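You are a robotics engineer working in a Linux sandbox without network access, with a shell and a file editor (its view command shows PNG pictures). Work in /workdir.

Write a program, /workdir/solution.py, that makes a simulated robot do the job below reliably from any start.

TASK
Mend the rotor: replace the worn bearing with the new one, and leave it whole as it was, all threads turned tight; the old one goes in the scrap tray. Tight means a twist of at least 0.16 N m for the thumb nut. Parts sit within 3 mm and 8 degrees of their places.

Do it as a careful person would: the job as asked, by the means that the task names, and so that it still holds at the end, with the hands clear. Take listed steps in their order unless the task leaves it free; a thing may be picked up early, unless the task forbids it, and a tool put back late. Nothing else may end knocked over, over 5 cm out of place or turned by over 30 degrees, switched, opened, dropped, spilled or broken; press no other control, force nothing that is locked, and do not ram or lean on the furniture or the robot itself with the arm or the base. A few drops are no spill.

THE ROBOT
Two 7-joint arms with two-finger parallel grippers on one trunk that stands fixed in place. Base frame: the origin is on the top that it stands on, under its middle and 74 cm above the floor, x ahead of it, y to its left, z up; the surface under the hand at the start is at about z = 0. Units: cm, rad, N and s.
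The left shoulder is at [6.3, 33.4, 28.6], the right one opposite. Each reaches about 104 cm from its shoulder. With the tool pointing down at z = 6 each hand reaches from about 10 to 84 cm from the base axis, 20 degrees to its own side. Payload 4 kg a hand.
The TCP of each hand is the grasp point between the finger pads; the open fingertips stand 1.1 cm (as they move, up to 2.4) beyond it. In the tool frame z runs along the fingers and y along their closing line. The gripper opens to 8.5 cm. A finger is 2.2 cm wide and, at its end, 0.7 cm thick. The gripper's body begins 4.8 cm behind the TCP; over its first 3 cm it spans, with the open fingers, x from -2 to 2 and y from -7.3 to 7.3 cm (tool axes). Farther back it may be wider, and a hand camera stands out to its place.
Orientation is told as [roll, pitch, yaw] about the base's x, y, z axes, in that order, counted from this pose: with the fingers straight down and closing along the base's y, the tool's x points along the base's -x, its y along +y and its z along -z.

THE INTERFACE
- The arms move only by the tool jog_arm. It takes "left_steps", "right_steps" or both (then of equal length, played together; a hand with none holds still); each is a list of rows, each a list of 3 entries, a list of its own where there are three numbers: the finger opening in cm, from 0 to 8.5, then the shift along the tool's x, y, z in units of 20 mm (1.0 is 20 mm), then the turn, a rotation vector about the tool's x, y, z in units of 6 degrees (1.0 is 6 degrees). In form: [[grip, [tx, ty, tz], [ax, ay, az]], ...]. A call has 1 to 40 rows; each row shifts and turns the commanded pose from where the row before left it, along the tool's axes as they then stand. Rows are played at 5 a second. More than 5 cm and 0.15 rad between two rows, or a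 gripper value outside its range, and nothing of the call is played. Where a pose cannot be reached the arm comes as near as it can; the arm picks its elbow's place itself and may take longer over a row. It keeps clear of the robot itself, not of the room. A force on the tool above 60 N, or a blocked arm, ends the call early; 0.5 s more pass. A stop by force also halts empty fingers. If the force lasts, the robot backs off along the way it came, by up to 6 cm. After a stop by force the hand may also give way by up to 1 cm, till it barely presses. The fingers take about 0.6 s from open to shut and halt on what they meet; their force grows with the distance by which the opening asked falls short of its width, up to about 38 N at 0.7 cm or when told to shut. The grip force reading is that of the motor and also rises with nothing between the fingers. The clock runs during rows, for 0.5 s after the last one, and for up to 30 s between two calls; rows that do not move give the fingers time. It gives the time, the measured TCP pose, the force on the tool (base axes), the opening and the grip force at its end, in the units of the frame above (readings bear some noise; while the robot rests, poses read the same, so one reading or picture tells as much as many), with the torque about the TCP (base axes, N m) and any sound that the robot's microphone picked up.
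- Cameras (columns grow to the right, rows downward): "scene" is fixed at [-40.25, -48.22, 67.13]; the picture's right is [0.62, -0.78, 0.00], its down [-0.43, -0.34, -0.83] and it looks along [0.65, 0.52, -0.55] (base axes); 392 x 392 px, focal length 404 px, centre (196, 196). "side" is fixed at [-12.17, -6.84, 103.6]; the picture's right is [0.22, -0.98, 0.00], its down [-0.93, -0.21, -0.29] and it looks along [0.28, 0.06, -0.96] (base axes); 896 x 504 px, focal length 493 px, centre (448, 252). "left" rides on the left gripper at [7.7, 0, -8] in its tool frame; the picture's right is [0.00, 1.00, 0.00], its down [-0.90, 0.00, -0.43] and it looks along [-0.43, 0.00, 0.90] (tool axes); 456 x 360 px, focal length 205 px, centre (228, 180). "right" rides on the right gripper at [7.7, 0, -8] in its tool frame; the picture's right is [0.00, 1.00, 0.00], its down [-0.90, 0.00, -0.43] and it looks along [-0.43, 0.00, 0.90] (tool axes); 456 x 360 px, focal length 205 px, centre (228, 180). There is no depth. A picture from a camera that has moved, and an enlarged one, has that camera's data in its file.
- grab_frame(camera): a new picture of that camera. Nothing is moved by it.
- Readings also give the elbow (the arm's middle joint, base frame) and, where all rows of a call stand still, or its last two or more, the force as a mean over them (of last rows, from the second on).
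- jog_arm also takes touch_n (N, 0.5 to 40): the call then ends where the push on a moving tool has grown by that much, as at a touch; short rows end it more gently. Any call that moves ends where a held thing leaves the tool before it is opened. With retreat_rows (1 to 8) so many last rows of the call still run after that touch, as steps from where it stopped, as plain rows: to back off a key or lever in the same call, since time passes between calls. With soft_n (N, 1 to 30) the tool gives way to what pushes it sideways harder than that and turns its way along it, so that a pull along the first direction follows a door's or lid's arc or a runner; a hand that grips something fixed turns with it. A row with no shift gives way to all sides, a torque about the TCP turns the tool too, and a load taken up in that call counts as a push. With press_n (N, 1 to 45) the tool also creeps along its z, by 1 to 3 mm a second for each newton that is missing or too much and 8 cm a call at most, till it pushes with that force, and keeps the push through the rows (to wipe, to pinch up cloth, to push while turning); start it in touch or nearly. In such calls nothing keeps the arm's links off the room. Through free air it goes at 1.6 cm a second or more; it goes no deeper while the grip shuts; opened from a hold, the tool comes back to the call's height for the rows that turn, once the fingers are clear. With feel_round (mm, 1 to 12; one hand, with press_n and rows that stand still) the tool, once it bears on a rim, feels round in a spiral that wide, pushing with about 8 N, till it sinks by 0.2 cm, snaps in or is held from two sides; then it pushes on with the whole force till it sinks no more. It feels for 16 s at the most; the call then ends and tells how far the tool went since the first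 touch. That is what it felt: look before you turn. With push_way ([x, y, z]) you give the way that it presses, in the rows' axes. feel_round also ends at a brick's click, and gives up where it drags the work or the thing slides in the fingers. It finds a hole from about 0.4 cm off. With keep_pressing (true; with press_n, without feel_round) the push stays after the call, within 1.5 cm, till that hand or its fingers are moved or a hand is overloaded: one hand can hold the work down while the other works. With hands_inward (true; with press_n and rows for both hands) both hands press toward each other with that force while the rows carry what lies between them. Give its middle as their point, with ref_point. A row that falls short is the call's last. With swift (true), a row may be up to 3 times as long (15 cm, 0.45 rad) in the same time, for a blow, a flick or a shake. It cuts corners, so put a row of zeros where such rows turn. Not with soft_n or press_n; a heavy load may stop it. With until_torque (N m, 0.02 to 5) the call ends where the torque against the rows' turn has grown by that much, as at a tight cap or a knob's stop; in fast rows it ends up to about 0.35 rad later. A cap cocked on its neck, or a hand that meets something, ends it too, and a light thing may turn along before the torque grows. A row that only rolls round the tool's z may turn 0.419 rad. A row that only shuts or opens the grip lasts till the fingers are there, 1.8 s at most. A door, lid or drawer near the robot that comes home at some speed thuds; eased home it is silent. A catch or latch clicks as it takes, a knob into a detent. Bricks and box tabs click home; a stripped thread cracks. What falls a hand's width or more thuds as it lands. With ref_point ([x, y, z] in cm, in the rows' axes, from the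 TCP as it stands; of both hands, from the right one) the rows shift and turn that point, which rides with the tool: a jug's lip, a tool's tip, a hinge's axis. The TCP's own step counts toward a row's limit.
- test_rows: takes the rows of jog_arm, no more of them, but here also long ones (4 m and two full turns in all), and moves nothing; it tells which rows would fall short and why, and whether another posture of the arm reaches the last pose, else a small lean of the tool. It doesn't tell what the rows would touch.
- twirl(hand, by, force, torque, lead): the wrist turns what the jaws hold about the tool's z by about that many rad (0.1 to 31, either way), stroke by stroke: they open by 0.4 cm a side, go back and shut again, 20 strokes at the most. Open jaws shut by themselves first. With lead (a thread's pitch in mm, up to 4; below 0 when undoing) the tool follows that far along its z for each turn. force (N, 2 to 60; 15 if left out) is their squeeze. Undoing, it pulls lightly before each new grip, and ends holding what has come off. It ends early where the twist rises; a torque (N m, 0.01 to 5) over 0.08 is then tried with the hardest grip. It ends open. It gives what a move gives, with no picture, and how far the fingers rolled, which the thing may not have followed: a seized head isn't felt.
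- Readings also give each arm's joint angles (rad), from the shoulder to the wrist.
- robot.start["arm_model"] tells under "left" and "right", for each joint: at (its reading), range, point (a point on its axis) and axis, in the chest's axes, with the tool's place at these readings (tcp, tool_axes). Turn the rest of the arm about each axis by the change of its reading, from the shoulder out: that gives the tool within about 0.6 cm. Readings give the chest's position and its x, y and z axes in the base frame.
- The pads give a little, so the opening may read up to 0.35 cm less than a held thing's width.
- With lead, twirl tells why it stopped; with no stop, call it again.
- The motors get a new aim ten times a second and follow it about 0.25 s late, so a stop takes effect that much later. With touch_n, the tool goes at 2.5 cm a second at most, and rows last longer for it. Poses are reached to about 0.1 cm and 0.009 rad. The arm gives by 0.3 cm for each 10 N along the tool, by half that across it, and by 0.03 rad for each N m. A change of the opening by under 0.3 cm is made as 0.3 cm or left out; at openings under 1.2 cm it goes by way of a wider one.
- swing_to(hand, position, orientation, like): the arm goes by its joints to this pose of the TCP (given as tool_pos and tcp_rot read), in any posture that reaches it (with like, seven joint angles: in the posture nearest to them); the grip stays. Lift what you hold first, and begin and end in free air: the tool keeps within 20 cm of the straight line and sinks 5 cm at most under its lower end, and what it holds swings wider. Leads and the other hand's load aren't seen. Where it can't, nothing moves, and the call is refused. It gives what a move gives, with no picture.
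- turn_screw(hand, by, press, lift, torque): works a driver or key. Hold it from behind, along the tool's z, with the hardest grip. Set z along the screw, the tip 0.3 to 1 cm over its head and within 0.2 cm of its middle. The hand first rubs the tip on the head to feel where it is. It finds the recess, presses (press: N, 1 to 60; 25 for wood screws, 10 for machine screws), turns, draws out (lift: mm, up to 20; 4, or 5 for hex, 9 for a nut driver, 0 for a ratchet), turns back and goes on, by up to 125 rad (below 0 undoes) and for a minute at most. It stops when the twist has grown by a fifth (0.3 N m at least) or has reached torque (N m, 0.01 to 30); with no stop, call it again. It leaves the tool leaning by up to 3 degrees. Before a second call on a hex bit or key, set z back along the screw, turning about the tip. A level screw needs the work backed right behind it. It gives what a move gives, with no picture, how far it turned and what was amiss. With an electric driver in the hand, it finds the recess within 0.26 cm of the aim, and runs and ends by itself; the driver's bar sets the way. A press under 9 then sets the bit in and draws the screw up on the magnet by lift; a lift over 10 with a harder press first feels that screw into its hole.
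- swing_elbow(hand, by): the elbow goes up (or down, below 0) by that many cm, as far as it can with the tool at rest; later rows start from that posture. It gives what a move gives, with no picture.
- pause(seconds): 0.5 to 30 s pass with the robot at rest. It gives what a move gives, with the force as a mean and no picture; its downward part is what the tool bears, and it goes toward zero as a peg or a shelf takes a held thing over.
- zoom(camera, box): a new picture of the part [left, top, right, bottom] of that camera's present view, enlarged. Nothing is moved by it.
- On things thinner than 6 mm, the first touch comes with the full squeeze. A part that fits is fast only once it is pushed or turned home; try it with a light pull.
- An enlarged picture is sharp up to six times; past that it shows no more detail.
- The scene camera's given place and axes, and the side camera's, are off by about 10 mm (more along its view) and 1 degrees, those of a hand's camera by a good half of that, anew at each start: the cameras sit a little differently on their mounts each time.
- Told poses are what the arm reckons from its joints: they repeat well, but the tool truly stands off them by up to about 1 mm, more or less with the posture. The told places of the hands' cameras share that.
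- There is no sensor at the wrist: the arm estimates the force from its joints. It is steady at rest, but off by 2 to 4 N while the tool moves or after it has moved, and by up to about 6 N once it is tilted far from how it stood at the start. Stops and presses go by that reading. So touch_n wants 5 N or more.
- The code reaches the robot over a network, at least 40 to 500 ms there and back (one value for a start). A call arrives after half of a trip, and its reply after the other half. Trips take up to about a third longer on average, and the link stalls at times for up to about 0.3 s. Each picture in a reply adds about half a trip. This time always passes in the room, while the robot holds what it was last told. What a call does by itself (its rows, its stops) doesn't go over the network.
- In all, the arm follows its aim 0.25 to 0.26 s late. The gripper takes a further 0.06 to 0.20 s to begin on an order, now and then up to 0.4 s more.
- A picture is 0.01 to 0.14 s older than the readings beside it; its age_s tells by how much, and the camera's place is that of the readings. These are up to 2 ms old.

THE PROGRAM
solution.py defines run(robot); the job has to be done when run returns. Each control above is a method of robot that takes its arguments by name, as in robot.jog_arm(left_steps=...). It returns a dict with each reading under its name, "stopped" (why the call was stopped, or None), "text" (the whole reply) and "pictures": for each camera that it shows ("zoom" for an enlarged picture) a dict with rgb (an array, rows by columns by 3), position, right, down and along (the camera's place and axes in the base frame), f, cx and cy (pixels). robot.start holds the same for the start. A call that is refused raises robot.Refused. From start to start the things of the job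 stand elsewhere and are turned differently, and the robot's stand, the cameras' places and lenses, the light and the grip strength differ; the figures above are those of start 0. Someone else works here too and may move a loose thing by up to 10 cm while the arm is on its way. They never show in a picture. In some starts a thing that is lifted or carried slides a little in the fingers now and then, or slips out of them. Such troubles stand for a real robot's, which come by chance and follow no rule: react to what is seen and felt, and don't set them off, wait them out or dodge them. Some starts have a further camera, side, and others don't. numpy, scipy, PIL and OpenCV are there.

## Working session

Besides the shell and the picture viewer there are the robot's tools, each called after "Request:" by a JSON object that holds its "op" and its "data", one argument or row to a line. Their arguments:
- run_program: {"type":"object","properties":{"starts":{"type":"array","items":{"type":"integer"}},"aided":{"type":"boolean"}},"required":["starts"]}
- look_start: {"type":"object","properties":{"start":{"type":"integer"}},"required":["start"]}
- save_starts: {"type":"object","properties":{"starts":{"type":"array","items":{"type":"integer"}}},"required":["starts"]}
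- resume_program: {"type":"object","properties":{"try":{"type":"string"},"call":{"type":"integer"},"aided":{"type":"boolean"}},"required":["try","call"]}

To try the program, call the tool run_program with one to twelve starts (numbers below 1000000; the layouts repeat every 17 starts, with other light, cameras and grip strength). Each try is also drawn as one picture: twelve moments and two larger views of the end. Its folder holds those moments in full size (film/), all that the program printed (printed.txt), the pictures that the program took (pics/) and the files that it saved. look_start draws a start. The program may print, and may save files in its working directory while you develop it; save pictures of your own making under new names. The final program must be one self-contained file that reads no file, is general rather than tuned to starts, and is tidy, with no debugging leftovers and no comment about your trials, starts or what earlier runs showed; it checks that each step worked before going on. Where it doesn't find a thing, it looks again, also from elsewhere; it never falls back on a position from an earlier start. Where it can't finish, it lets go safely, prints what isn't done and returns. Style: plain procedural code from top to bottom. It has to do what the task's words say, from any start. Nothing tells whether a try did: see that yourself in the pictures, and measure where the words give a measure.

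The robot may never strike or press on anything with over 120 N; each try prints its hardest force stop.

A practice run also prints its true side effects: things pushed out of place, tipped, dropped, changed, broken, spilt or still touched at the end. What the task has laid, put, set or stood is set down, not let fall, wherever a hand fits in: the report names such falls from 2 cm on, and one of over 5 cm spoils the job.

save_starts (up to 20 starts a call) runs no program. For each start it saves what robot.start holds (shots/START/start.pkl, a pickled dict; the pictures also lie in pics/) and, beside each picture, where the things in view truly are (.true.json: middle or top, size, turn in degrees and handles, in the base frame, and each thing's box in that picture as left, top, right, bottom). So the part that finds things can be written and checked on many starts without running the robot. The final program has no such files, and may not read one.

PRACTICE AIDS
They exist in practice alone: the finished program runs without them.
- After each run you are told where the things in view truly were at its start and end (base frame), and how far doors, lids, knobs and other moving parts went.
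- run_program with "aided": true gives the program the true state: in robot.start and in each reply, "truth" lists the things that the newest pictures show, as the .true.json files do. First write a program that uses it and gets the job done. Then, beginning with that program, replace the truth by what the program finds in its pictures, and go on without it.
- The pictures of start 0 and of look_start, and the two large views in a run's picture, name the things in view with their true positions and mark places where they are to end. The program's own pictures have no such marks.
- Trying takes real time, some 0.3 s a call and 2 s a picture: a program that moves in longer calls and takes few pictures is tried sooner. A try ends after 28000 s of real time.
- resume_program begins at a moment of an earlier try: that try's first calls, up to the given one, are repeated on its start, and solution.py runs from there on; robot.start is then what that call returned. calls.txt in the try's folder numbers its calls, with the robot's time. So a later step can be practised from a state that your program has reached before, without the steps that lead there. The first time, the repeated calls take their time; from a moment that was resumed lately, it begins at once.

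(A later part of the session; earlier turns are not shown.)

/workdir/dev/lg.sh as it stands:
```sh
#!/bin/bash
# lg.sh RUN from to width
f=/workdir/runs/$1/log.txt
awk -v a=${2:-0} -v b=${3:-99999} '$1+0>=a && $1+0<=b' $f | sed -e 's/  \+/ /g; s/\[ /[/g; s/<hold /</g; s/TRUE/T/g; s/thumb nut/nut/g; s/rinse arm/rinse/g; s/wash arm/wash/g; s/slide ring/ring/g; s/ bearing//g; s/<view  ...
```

Request:
{"op": "run_program", "data": {
  "starts": [54,63,28,51,52,55,59,64,65,66,56,71]
}}

```text
start 54: the program ran to its end; ended at 1728 s after 978 calls; force stops 0; side effects: none; picture: runs/017_start54/film.png
truly, at the start (base frame, cm): new bearing middle [33.1, -32.7, 0.6], turned -63.0 degrees; wash arm middle [10.5, -24.9, 6.0], turned -45.0 degrees; spacer middle [10.5, -24.9, 8.3], turned -45.0 degrees; slide ring middle [10.5, -24.9, 9.7], turned -45.0 degrees; rinse arm middle [10.5, -24.9, 11.3], turned -20.0 degrees; thumb nut middle [10.5, -24.9, 13.1], turned -45.0 degrees; worn bearing middle [10.5, -24.9, 4.1], turned -45.0 degrees; scrap tray top [16.9, -10.1, 0.4], turned 177.0 degrees; leaflet middle [43.7, -6.2, 13.3], turned -51.0 degrees; lid middle [74.5, -31.6, 10.6], turned -39.0 degrees
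truly, at the end (base frame, cm): new bearing middle [10.5, -24.9, 4.1], turned -153.0 degrees; wash arm middle [10.5, -25.0, 6.0], turned -46.0 degrees; spacer middle [10.4, -24.9, 8.3], turned -45.0 degrees; slide ring middle [10.5, -24.9, 9.7], turned -47.0 degrees; rinse arm middle [10.5, -24.9, 11.3], turned -19.0 degrees; thumb nut middle [10.5, -24.9, 13.1], turned -30.0 degrees; worn bearing middle [16.7, -9.9, 1.0], turned -150.0 degrees; scrap tray top [16.9, -10.1, 0.4], turned 177.0 degrees; scrap tray middle [16.9, -10.1, 1.3], turned 177.0 degrees; leaflet middle [43.7, -6.2, 13.3], turned -51.0 degrees
The rinse arm has slipped from the fingers.
The rotor is mended and the worn bearing lies in the scrap tray.

start 63: the program ran to its end; ended at 1087 s after 704 calls; force stops 0; side effects: none; picture: runs/017_start63/film.png
truly, at the start (base frame, cm): new bearing middle [3.5, -8.3, 0.6], turned 48.0 degrees; wash arm middle [3.4, 17.8, 6.0], turned -135.0 degrees; slide ring middle [3.4, 17.8, 9.7], turned -146.0 degrees; rinse arm middle [3.4, 17.8, 11.3], turned -133.0 degrees; thumb nut middle [3.4, 17.8, 13.1], turned -135.0 degrees; scrap tray top [31.6, 32.6, 0.4], turned -149.0 degrees; leaflet middle [36.5, 1.2, 13.3], turned -147.0 degrees; scrap tray middle [31.6, 32.6, 1.3], turned -149.0 degrees
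truly, at the end (base frame, cm): new bearing middle [3.5, 17.8, 4.1], turned -132.0 degrees; wash arm middle [3.4, 17.9, 6.0], turned -134.0 degrees; slide ring middle [3.4, 17.9, 9.7], turned -41.0 degrees; rinse arm middle [3.4, 17.9, 11.3], turned -133.0 degrees; thumb nut middle [3.4, 17.8, 13.1], turned -42.0 degrees; worn bearing middle [31.9, 32.3, 1.0], turned 90.0 degrees; scrap tray top [31.7, 32.5, 0.4], turned -149.0 degrees; scrap tray middle [31.7, 32.5, 1.3], turned -149.0 degrees; leaflet middle [36.5, 1.2, 13.3], turned -147.0 degrees
The rotor is mended and the worn bearing lies in the scrap tray.

start 28: the program ran to its end; ended at 675 s after 457 calls; force stops 0; side effects: none; picture: runs/017_start28/film.png
truly, at the start (base frame, cm): new bearing middle [30.7, -11.8, 0.6], turned 0.0 degrees; wash arm middle [9.8, -5.0, 6.0], turned -90.0 degrees; spacer middle [9.8, -5.0, 8.3], turned -90.0 degrees; slide ring middle [9.8, -5.0, 9.7], turned -90.0 degrees; rinse arm middle [9.8, -5.0, 11.3], turned -65.0 degrees; thumb nut middle [9.8, -5.0, 13.1], turned -90.0 degrees; worn bearing middle [9.8, -5.0, 4.1], turned -90.0 degrees; scrap tray top [19.1, 25.0, 0.4], turned -124.0 degrees; leaflet middle [50.5, -9.5, 13.3], turned -95.0 degrees; lid middle [50.3, -55.0, 10.6], turned -84.0 degrees
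truly, at the end (base frame, cm): new bearing middle [9.9, -5.0, 4.1], turned 150.0 degrees; wash arm middle [9.8, -5.0, 6.0], turned -90.0 degrees; spacer middle [9.8, -5.0, 8.3], turned -75.0 degrees; slide ring middle [9.8, -4.9, 9.7], turned -180.0 degrees; rinse arm middle [9.8, -5.0, 11.3], turned -65.0 degrees; thumb nut middle [9.8, -5.0, 13.1], turned -7.0 degrees; worn bearing middle [19.2, 24.8, 1.0], turned -165.0 degrees; scrap tray top [19.1, 25.0, 0.4], turned -124.0 degrees; scrap tray middle [19.1, 25.0, 1.3], turned -124.0 degrees
The rotor is mended and the worn bearing lies in the scrap tray.

start 51: the program ran to its end; ended at 741 s after 481 calls; force stops 0; side effects: none; picture: runs/017_start51/film.png
truly, at the start (base frame, cm): new bearing middle [7.6, -20.1, 0.6], turned -156.0 degrees; wash arm middle [9.8, -5.0, 6.0], turned -90.0 degrees; spacer middle [9.8, -5.0, 8.3], turned -90.0 degrees; slide ring middle [9.8, -5.0, 9.7], turned -90.0 degrees; rinse arm middle [9.8, -5.0, 11.3], turned -65.0 degrees; thumb nut middle [9.8, -5.0, 13.1], turned -90.0 degrees; scrap tray top [24.9, 25.9, 0.4], turned -76.0 degrees; leaflet middle [47.8, 3.0, 13.3], turned -95.0 degrees; lid middle [50.3, -55.0, 10.6], turned -84.0 degrees; scrap tray middle [24.9, 25.9, 1.3], turned -76.0 degrees; soda crystals tub middle [50.3, -55.0, 5.4], turned -84.0 degrees
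truly, at the end (base frame, cm): new bearing middle [9.7, -5.0, 4.1], turned 159.0 degrees; wash arm middle [9.8, -4.9, 6.0], turned -90.0 degrees; spacer middle [9.9, -5.1, 8.3], turned -60.0 degrees; slide ring middle [9.8, -4.9, 9.7], turned -84.0 degrees; rinse arm middle [9.8, -4.9, 11.3], turned -58.0 degrees; thumb nut middle [9.8, -5.0, 13.1], turned -32.0 degrees; worn bearing middle [24.4, 25.9, 1.0], turned -165.0 degrees; scrap tray top [24.7, 25.9, 0.4], turned -76.0 degrees; scrap tray middle [24.7, 25.9, 1.3], turned -76.0 degrees; leaflet middle [47.8, 3.0, 13.3], turned -95.0 degrees
Stopped: the rinse arm doesn't point as it did.
Not done: check the rotor.

start 52: the program ran to its end; ended at 835 s after 541 calls; force stops 0; side effects: none; picture: runs/017_start52/film.png
truly, at the start (base frame, cm): new bearing middle [19.3, -12.6, 0.6], turned 50.0 degrees; wash arm middle [9.8, -5.0, 6.0], turned -90.0 degrees; spacer middle [9.8, -5.0, 8.3], turned -90.0 degrees; slide ring middle [9.8, -5.0, 9.7], turned -90.0 degrees; rinse arm middle [9.8, -5.0, 11.3], turned -65.0 degrees; thumb nut middle [9.8, -5.0, 13.1], turned -90.0 degrees; scrap tray top [13.1, 13.4, 0.4], turned -64.0 degrees; leaflet middle [52.1, -0.1, 13.3], turned -90.0 degrees
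truly, at the end (base frame, cm): new bearing middle [9.8, -4.9, 4.1], turned 17.0 degrees; wash arm middle [9.8, -5.0, 6.0], turned -90.0 degrees; spacer middle [9.8, -5.1, 8.3], turned -135.0 degrees; slide ring middle [9.8, -5.0, 9.7], turned -67.0 degrees; rinse arm middle [9.7, -5.0, 11.3], turned -65.0 degrees; thumb nut middle [9.8, -5.0, 13.1], turned -51.0 degrees; worn bearing middle [13.4, 13.4, 1.0], turned -90.0 degrees; scrap tray top [13.1, 13.4, 0.4], turned -64.0 degrees; scrap tray middle [13.1, 13.4, 1.3], turned -64.0 degrees
The rotor is mended and the worn bearing lies in the scrap tray.

start 55: the program ran to its end; ended at 725 s after 479 calls; force stops 1, the hardest at 60 N; side effects: none; picture: runs/017_start55/film.png
truly, at the start (base frame, cm): new bearing middle [5.0, -15.3, 0.6], turned -54.0 degrees; wash arm middle [9.8, -5.0, 6.0], turned -90.0 degrees; spacer middle [9.8, -5.0, 8.3], turned -90.0 degrees; slide ring middle [9.8, -5.0, 9.7], turned -90.0 degrees; rinse arm middle [9.8, -5.0, 11.3], turned -65.0 degrees; thumb nut middle [9.8, -5.0, 13.1], turned -90.0 degrees; scrap tray top [21.3, 28.0, 0.4], turned -79.0 degrees; leaflet middle [48.3, -3.0, 13.3], turned -90.0 degrees; scrap tray middle [21.3, 28.0, 1.3], turned -79.0 degrees
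truly, at the end (base frame, cm): new bearing middle [9.7, -4.9, 4.1], turned -69.0 degrees; wash arm middle [9.8, -5.0, 6.0], turned -89.0 degrees; spacer middle [9.8, -5.0, 8.3], turned -105.0 degrees; slide ring middle [9.8, -5.0, 9.7], turned -75.0 degrees; rinse arm middle [9.8, -5.0, 11.3], turned -65.0 degrees; thumb nut middle [9.8, -5.0, 13.1], turned 38.0 degrees; worn bearing middle [21.5, 28.1, 1.0], turned -170.0 degrees; scrap tray top [21.4, 28.0, 0.4], turned -79.0 degrees; scrap tray middle [21.4, 28.0, 1.3], turned -79.0 degrees; leaflet middle [48.3, -3.0, 13.3], turned -90.0 degrees
The rotor is mended and the worn bearing lies in the scrap tray.

start 59: the program ran to its end; ended at 696 s after 498 calls; force stops 0; side effects: none; picture: runs/017_start59/film.png
truly, at the start (base frame, cm): new bearing middle [18.6, -20.7, 0.6], turned -161.0 degrees; wash arm middle [9.8, -5.0, 6.0], turned -90.0 degrees; spacer middle [9.8, -5.0, 8.3], turned -90.0 degrees; slide ring middle [9.8, -5.0, 9.7], turned -90.0 degrees; rinse arm middle [9.8, -5.0, 11.3], turned -65.0 degrees; thumb nut middle [9.8, -5.0, 13.1], turned -90.0 degrees; worn bearing middle [9.8, -5.0, 4.1], turned -90.0 degrees; scrap tray top [22.1, 17.8, 0.4], turned -95.0 degrees; leaflet middle [52.1, 6.9, 13.3], turned -91.0 degrees; lid middle [50.3, -55.0, 10.6], turned -84.0 degrees; soda crystals tub middle [50.3, -55.0, 5.4], turned -84.0 degrees
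truly, at the end (base frame, cm): new bearing middle [9.8, -5.0, 4.1], turned 49.0 degrees; wash arm middle [9.7, -5.0, 6.0], turned -90.0 degrees; spacer middle [9.8, -5.0, 8.3], turned -60.0 degrees; slide ring middle [9.8, -5.1, 9.7], turned -45.0 degrees; rinse arm middle [9.7, -5.0, 11.3], turned -65.0 degrees; thumb nut middle [9.8, -5.0, 13.1], turned 10.0 degrees; worn bearing middle [22.1, 18.0, 1.0], turned 165.0 degrees; scrap tray top [22.1, 17.8, 0.4], turned -95.0 degrees; scrap tray middle [22.1, 17.8, 1.3], turned -95.0 degrees
The rinse arm has slipped from the fingers.
The rotor is mended and the worn bearing lies in the scrap tray.

start 64: the program ran to its end; ended at 714 s after 515 calls; force stops 1, the hardest at 60 N; side effects: none; picture: runs/017_start64/film.png
truly, at the start (base frame, cm): new bearing middle [22.0, -21.3, 0.6], turned 120.0 degrees; wash arm middle [9.8, 0.0, 6.0], turned -90.0 degrees; slide ring middle [9.8, 0.0, 9.7], turned -90.0 degrees; rinse arm middle [9.8, 0.0, 11.3], turned -65.0 degrees; thumb nut middle [9.8, 0.0, 13.1], turned -90.0 degrees; scrap tray top [28.7, 26.5, 0.4], turned -66.0 degrees; leaflet middle [50.5, -7.4, 13.3], turned -89.0 degrees; scrap tray middle [28.7, 26.5, 1.3], turned -66.0 degrees; lid middle [50.3, -50.0, 10.6], turned -84.0 degrees
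truly, at the end (base frame, cm): new bearing middle [9.8, -0.1, 4.1], turned -31.0 degrees; wash arm middle [9.8, 0.0, 6.0], turned -90.0 degrees; spacer middle [9.8, -0.1, 8.3], turned 30.0 degrees; slide ring middle [9.9, -0.1, 9.7], turned -108.0 degrees; rinse arm middle [9.8, 0.0, 11.3], turned -65.0 degrees; thumb nut middle [9.8, 0.0, 13.1], turned -4.0 degrees; worn bearing middle [28.5, 26.2, 1.0], turned 150.0 degrees; scrap tray top [28.7, 26.5, 0.4], turned -66.0 degrees; scrap tray middle [28.7, 26.5, 1.3], turned -66.0 degrees
The wash arm has slipped from the fingers.
The wash arm has slipped from the fingers.
The slide ring has slipped from the fingers.
The rotor is mended and the worn bearing lies in the scrap tray.

start 65: the program ran to its end; ended at 666 s after 452 calls; force stops 0; side effects: none; picture: runs/017_start65/film.png
truly, at the start (base frame, cm): new bearing middle [16.0, -18.8, 0.6], turned 21.0 degrees; wash arm middle [9.8, -5.0, 6.0], turned -90.0 degrees; slide ring middle [9.8, -5.0, 9.7], turned -90.0 degrees; rinse arm middle [9.8, -5.0, 11.3], turned -65.0 degrees; thumb nut middle [9.8, -5.0, 13.1], turned -90.0 degrees; scrap tray top [27.8, 19.6, 0.4], turned -68.0 degrees; leaflet middle [50.6, 3.4, 13.3], turned -89.0 degrees; lid middle [50.3, -55.0, 10.6], turned -84.0 degrees; scrap tray middle [27.8, 19.6, 1.3], turned -68.0 degrees; soda crystals tub middle [50.3, -55.0, 5.4], turned -84.0 degrees
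truly, at the end (base frame, cm): new bearing middle [9.8, -5.0, 4.1], turned -40.0 degrees; wash arm middle [9.8, -5.0, 6.0], turned -90.0 degrees; slide ring middle [9.7, -5.0, 9.7], turned -90.0 degrees; rinse arm middle [9.7, -4.9, 11.3], turned -67.0 degrees; thumb nut middle [9.8, -5.0, 13.1], turned 102.0 degrees; worn bearing middle [27.6, 19.5, 1.0], turned 162.0 degrees; scrap tray top [27.8, 19.6, 0.4], turned -68.0 degrees; scrap tray middle [27.8, 19.6, 1.3], turned -68.0 degrees
The rotor is mended and the worn bearing lies in the scrap tray.

start 66: the program ran to its end; ended at 760 s after 498 calls; force stops 0; side effects: none; picture: runs/017_start66/film.png
truly, at the start (base frame, cm): new bearing middle [18.7, -21.1, 0.6], turned -159.0 degrees; wash arm middle [9.8, 5.0, 6.0], turned -90.0 degrees; slide ring middle [9.8, 5.0, 9.7], turned -90.0 degrees; rinse arm middle [9.8, 5.0, 11.3], turned -65.0 degrees; thumb nut middle [9.8, 5.0, 13.1], turned -90.0 degrees; scrap tray top [21.2, 33.6, 0.4], turned -90.0 degrees; leaflet middle [51.4, 9.2, 13.3], turned -88.0 degrees; scrap tray middle [21.2, 33.6, 1.3], turned -90.0 degrees
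truly, at the end (base frame, cm): new bearing middle [9.8, 4.9, 4.1], turned -174.0 degrees; wash arm middle [9.7, 5.0, 6.0], turned -90.0 degrees; spacer middle [9.7, 5.0, 8.3], turned -90.0 degrees; slide ring middle [9.7, 5.0, 9.7], turned -104.0 degrees; rinse arm middle [9.8, 5.1, 11.3], turned -64.0 degrees; thumb nut middle [9.8, 5.0, 13.1], turned -51.0 degrees; worn bearing middle [21.2, 33.5, 1.0], turned -135.0 degrees; scrap tray top [21.2, 33.6, 0.4], turned -90.0 degrees; scrap tray middle [21.2, 33.6, 1.3], turned -90.0 degrees; leaflet middle [51.4, 9.2, 13.3], turned -88.0 degrees
The rotor is mended and the worn bearing lies in the scrap tray.

start 56: the program ran to its end; ended at 677 s after 467 calls; force stops 0; side effects: none; picture: runs/017_start56/film.png
truly, at the start (base frame, cm): new bearing middle [32.3, -21.4, 0.6], turned -148.0 degrees; wash arm middle [9.8, -5.0, 6.0], turned -90.0 degrees; slide ring middle [9.8, -5.0, 9.7], turned -90.0 degrees; rinse arm middle [9.8, -5.0, 11.3], turned -65.0 degrees; thumb nut middle [9.8, -5.0, 13.1], turned -90.0 degrees; scrap tray top [25.0, 20.1, 0.4], turned -58.0 degrees; leaflet middle [50.2, -0.7, 13.3], turned -91.0 degrees; lid middle [50.3, -55.0, 10.6], turned -84.0 degrees; soda crystals tub middle [50.3, -55.0, 5.4], turned -84.0 degrees
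truly, at the end (base frame, cm): new bearing middle [9.8, -5.1, 4.1], turned 32.0 degrees; wash arm middle [9.9, -5.0, 6.0], turned -90.0 degrees; spacer middle [9.7, -5.0, 8.3], turned -30.0 degrees; slide ring middle [9.9, -5.0, 9.7], turned -91.0 degrees; rinse arm middle [9.8, -4.9, 11.3], turned -64.0 degrees; thumb nut middle [9.8, -5.0, 13.1], turned -17.0 degrees; worn bearing middle [24.9, 20.1, 1.0], turned 150.0 degrees; scrap tray top [25.0, 20.1, 0.4], turned -58.0 degrees; scrap tray middle [25.0, 20.1, 1.3], turned -58.0 degrees
The rotor is mended and the worn bearing lies in the scrap tray.

start 71: the program ran to its end; ended at 914 s after 586 calls; force stops 0; side effects: none; picture: runs/017_start71/film.png
truly, at the start (base frame, cm): new bearing middle [33.1, -32.7, 0.6], turned -63.0 degrees; wash arm middle [10.5, -24.9, 6.0], turned -45.0 degrees; spacer middle [10.5, -24.9, 8.3], turned -45.0 degrees; slide ring middle [10.5, -24.9, 9.7], turned -45.0 degrees; rinse arm middle [10.5, -24.9, 11.3], turned -20.0 degrees; thumb nut middle [10.5, -24.9, 13.1], turned -45.0 degrees; scrap tray top [16.9, -10.1, 0.4], turned 177.0 degrees; leaflet middle [43.7, -6.2, 13.3], turned -51.0 degrees; lid middle [74.5, -31.6, 10.6], turned -39.0 degrees; soda crystals tub middle [74.5, -31.6, 5.4], turned -39.0 degrees
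truly, at the end (base frame, cm): new bearing middle [10.4, -24.8, 4.1], turned -167.0 degrees; wash arm middle [40.1, -38.3, 2.4], turned -60.0 degrees; spacer middle [18.6, 1.1, 1.0], turned 120.0 degrees; slide ring middle [28.5, -10.8, 0.4], turned 90.0 degrees; rinse arm middle [16.4, 15.2, 1.3], turned -131.0 degrees; thumb nut middle [30.0, -16.9, 0.9], turned 74.0 degrees; worn bearing middle [16.8, -9.8, 1.0], turned -134.0 degrees; scrap tray top [16.9, -10.1, 0.4], turned 177.0 degrees; leaflet middle [43.7, -6.2, 13.3], turned -51.0 degrees; scrap tray middle [16.9, -10.1, 1.3], turned 177.0 degrees
The wash arm has slipped from the fingers.
Stopped: the wash arm can't be gripped.
Not done: fit the wash arm; fit the spacer; fit the slide ring; fit the rinse arm; start the thumb nut; tighten the thumb nut; check the rotor.
```

```bash
cd /workdir; cp -r src dev/src_017; dev/lg.sh 017_start71 780 1000 230 | grep -v 'end ' | head -120
```

```text
 781.8 #463 lower(6.03) -> -0.05 p=[11.02 -24.3 5.98] F=[-2.1 -2.1 0.2] M=[0.15 -0.21 -0.17] w=4.21 g=38.0 
 782.9 #464 let_go() Mz=-0.22 new: 
 784.9 #465 carry(wash, mount)
 784.9 #465 take(wash)
 784.9 #465 pick(wash)
 784.9 #466 approach(<wash t-18 a3.6 s0>, [42.3 -36.93 3.01], [-60.19], [wash]) -> -60.19 q=[0.99 0.6 -0.25 1.69 -0.79 0.73 1.75]
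 784.9 #466 choose_hold(wash, <place [42.3 -36.93 3.01] -60.2>, [wash]) -> <wash t-18 a3.6 s0> 
 791.1 #469 elbow [16.81, -0.29, 51.9] -> [21.91, 2.69, 53.11] dp [0.04 0. -0.03] dt 2.5 [1.27 0.97 0.54 0.77 -0.49 1.18 0.16] [1.1 0.95 0.02 0.75 0. 1.13 -0.05] []
 792.6 #470 approach(<wash t-18 a3.6 s0>, [42.3 -36.93 3.01], [-60.19], [wash], 3.20) -> -60.19 q=[1.1 1.06 0.01 0.94 0.01 0.83 -0.06]
 792.6 #471 find_face(wash, [42.3 -36.93 2.6 ], 1.50) -> [42.49 -37.26 2.6 ] 
 792.6 #472 arm_yaw([<view left>], wash, [42.49 -37.26 2.6 ], -60.19, 12) -> -60.19 
 798.4 #475 grip(<wash t-18 a3.6 s0>) -> True p=[40.53 -33.73 3.04] F=[-1.5 1.1 3.2] M=[-0.04 0.01 -0.17] w=3.36 g=38.9 
 800.4 #476 !! jog_arm ['stopped in row 6 (left hand): the held thing left the tool; ']
 800.4 #476 find_again()
 801.9 #477 locate(wash, [[42.6 -37.22 19.2 ]], -60.52)
 805.1 #481 find_face(wash, [42.6 -37.22 2.6 ], 13) 
 809.0 #485 find_face(wash, [42.6 -37.22 2.6 ], 13) 
 813.8 #491 find_face(wash, [34.27 -28.9 2.6 ], 22) -> [28.67 -11.75 2.6 ] 
 813.8 #491 arm_yaw([<view left>], wash, [28.67 -11.75 2.6 ], -60.52) -> -80.52 
 818.1 #495 find_face(wash, [28.67 -11.75 2.6 ], 13) -> [28.77 -10.84 2.6 ] 
 818.1 #495 arm_yaw([<view left>], wash, [28.77 -10.84 2.6 ], -60.52) -> 4.98 
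 818.1 #495 take(wash)
 818.1 #495 pick(wash)
 818.1 #496 approach(<wash t-18 a3.6 s0>, [28.77 -10.84 2.6 ], [4.98], [wash]) -> 4.98 q=[1.35 0.5 0.31 1.43 -0.16 1.23 -1.28]
 818.1 #496 choose_hold(wash, <place [28.77 -10.84 2.6 ] 5.0>, [wash]) -> <wash t-18 a3.6 s0> 
 821.8 #499 approach(<wash t-18 a3.6 s0>, [28.77 -10.84 2.6 ], [4.98], [wash], 3.20) -> 4.98 q=[1.62 0.72 0.38 1.81 0.11 0.61 -1.52]
 821.8 #500 find_face(wash, [28.77 -10.84 2.6 ], 1.50) -> [28.39 -10.69 1.23] 
 821.8 #501 arm_yaw([<view left>], wash, [28.39 -10.69 2.6 ], 4.98, 12) -> 5.98 
 828.6 #505 grip(<wash t-18 a3.6 s0>) -> False p=[24.32 -11.07 2.98] F=[0.1 2.1 1.3] M=[-0.28 0.18 -0.06] w=4.64 g=0.1 
 828.6 #505 locate(wash, [[28.77 -10.84 2.6 ]], 4.98)
 833.5 #510 find_face(wash, [28.77 -10.84 2.6 ], 13) -> [28.77 -10.78 2.6 ] 
 833.5 #510 arm_yaw([<view left>], wash, [28.77 -10.78 2.6 ], 4.98) -> 4.98 
 833.5 #510 pick(wash)
 833.5 #511 approach(<wash t-18 a3.6 s0>, [28.77 -10.78 2.6 ], [4.98], [wash]) -> 4.98 q=[1.37 0.49 0.35 1.45 -0.18 1.24 -1.36]
 833.5 #511 choose_hold(wash, <place [28.77 -10.78 2.6 ] 5.0>, [wash]) -> <wash t-18 a3.6 s0> 
 837.4 #514 approach(<wash t-18 a3.6 s0>, [28.77 -10.78 2.6 ], [4.98], [wash], 3.20) -> 4.98 q=[1.61 0.72 0.37 1.81 0.13 0.6 -1.52]
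 837.4 #515 find_face(wash, [28.77 -10.78 2.6 ], 1.50) -> [28.5 -10.78 0.69] 
 837.4 #516 arm_yaw([<view left>], wash, [28.5 -10.78 2.6 ], 4.98, 12) -> 5.98 
 844.7 #520 grip(<wash t-18 a3.6 s0>) -> False p=[24.45 -11.17 3.05] F=[0.1 0.3 0.3] M=[0.11 0.07 -0.1 ] w=4.64 g=0.1 
 844.7 #520 locate(wash, [[28.77 -10.78 2.6 ]], 4.98)
 849.4 #525 find_face(wash, [28.77 -10.78 2.6 ], 13) -> [28.77 -10.73 2.6 ] 
 849.4 #525 arm_yaw([<view left>], wash, [28.77 -10.73 2.6 ], 4.98) -> 5.48 
 849.4 #525 pick(wash)
 849.4 #526 approach(<wash t-18 a3.6 s0>, [28.77 -10.73 2.6 ], [5.48], [wash]) -> 5.48 q=[1.37 0.49 0.34 1.45 -0.17 1.23 -1.37]
 849.4 #526 choose_hold(wash, <place [28.77 -10.73 2.6 ] 5.5>, [wash]) -> <wash t-18 a3.6 s0> 
 853.4 #529 approach(<wash t-18 a3.6 s0>, [28.77 -10.73 2.6 ], [5.48], [wash], 3.20) -> 5.48 q=[1.62 0.72 0.38 1.81 0.11 0.61 -1.52]
 853.4 #530 find_face(wash, [28.77 -10.73 2.6 ], 1.50) -> [28.39 -10.7 1.13] 
 853.4 #531 arm_yaw([<view left>], wash, [28.39 -10.7 2.6 ], 5.48, 12) -> 5.98 
 860.3 #535 grip(<wash t-18 a3.6 s0>) -> False p=[24.42 -11.14 3.08] F=[-1.1 0.6 0.3] M=[-0.06 -0.14 -0.21] w=4.64 g=0.0 
 860.3 #535 locate(wash, [[28.77 -10.73 2.6 ]], 5.48)
 865.0 #540 find_face(wash, [28.77 -10.73 2.6 ], 13) -> [28.79 -10.78 2.6 ] 
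 865.0 #540 arm_yaw([<view left>], wash, [28.79 -10.78 2.6 ], 5.48) -> 4.98 
 865.0 #540 pick(wash)
 865.0 #541 approach(<wash t-18 a3.6 s0>, [28.79 -10.78 2.6 ], [4.98], [wash]) -> 4.98 q=[1.38 0.49 0.36 1.45 -0.17 1.23 -1.36]
 865.0 #541 choose_hold(wash, <place [28.79 -10.78 2.6 ] 5.0>, [wash]) -> <wash t-18 a3.6 s0> 
 869.0 #544 approach(<wash t-18 a3.6 s0>, [28.79 -10.78 2.6 ], [4.98], [wash], 3.20) -> 4.98 q=[1.61 0.72 0.37 1.81 0.12 0.61 -1.52]
 869.0 #545 find_face(wash, [28.79 -10.78 2.6 ], 1.50) -> [28.41 -10.69 1.15] 
 869.0 #546 arm_yaw([<view left>], wash, [28.41 -10.69 2.6 ], 4.98, 12) -> 5.98 
 875.8 #550 grip(<wash t-18 a3.6 s0>) -> False p=[24.41 -11.11 3.02] F=[-0.8 2.2 1.9] M=[-0.23 -0.02 -0.21] w=4.64 g=0.1 
 875.8 #550 locate(wash, [[28.79 -10.78 2.6 ]], 4.98)
 880.5 #555 find_face(wash, [28.79 -10.78 2.6 ], 13) -> [28.77 -10.71 2.6 ] 
 880.5 #555 arm_yaw([<view left>], wash, [28.77 -10.71 2.6 ], 4.98) -> 5.48 
 880.5 #555 pick(wash)
 880.5 #556 approach(<wash t-18 a3.6 s0>, [28.77 -10.71 2.6 ], [5.48], [wash]) -> 5.48 q=[1.37 0.49 0.35 1.45 -0.17 1.23 -1.37]
 880.5 #556 choose_hold(wash, <place [28.77 -10.71 2.6 ] 5.5>, [wash]) -> <wash t-18 a3.6 s0> 
 885.1 #559 elbow [5.01, 12.91, 65.51] -> [10.5, 14.0, 65.89] dp [-0.02 -0.02 -0.02] dt 2.0 [1.65 0.49 0.42 1.67 0.13 0.95 -1.45] [1.37 0.48 0. 1.66 0.37 1. -1.66] []
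 886.4 #560 approach(<wash t-18 a3.6 s0>, [28.77 -10.71 2.6 ], [5.48], [wash], 3.20) -> 5.48 q=[1.41 0.7 0.07 1.8 0.45 0.66 -1.81]
 886.4 #561 find_face(wash, [28.77 -10.71 2.6 ], 1.50) -> [28.4 -10.7 1.31] 
 886.4 #562 arm_yaw([<view left>], wash, [28.4 -10.7 2.6], 5.48, 12) -> 5.98 
 893.5 #566 grip(<wash t-18 a3.6 s0>) -> False p=[24.51 -11.1 3.1 ] F=[-0.7 0.9 2.2] M=[0.17 0.15 -0.04] w=4.61 g=0.1 
 893.5 #566 locate(wash, [[28.77 -10.71 2.6 ]], 5.48)
 898.2 #571 find_face(wash, [28.77 -10.71 2.6 ], 13) -> [28.75 -10.64 2.6 ] 
 898.2 #571 arm_yaw([<view left>], wash, [28.75 -10.64 2.6 ], 5.48) -> 5.48 
 898.2 #571 pick(wash)
 898.2 #572 approach(<wash t-18 a3.6 s0>, [28.75 -10.64 2.6 ], [5.48], [wash]) -> 5.48 q=[1.13 0.48 -0.02 1.44 0.02 1.22 -1.52]
 898.2 #572 choose_hold(wash, <place [28.75 -10.64 2.6 ] 5.5>, [wash]) -> <wash t-18 a3.6 s0> 
 902.0 #575 approach(<wash t-18 a3.6 s0>, [28.75 -10.64 2.6 ], [5.48], [wash], 3.20) -> 5.48 q=[1.42 0.7 0.09 1.8 0.43 0.65 -1.8 ]
 902.0 #576 find_face(wash, [28.75 -10.64 2.6 ], 1.50) -> [28.39 -10.68 1.13] 
 902.0 #577 arm_yaw([<view left>], wash, [28.39 -10.68 2.6 ], 5.48, 12) -> 5.98 
 908.8 #581 grip(<wash t-18 a3.6 s0>) -> False p=[24.42 -11.05 3.05] F=[-0.2 1.5 1.7] M=[-0.2 -0.09 -0.2 ] w=4.64 g=0.1 
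 908.8 #581 locate(wash, [[28.75 -10.64 2.6 ]], 5.48)
 913.5 #586 find_face(wash, [28.75 -10.64 2.6 ], 13) -> [28.76 -10.72 2.6 ] 
 913.5 #586 arm_yaw([<view left>], wash, [28.76 -10.72 2.6 ], 5.48) -> 5.48 
 913.5 #586 END real 2253 cpu 37
 913.5 #586 nut 
 913.5 #586 rinse 
 913.5 #586 ring 
 913.5 #586 spacer 
 913.5 #586 wash 
 913.5 #586 worn 
 913.5 #586 new 
 913.5 #586 scrap tray 
```

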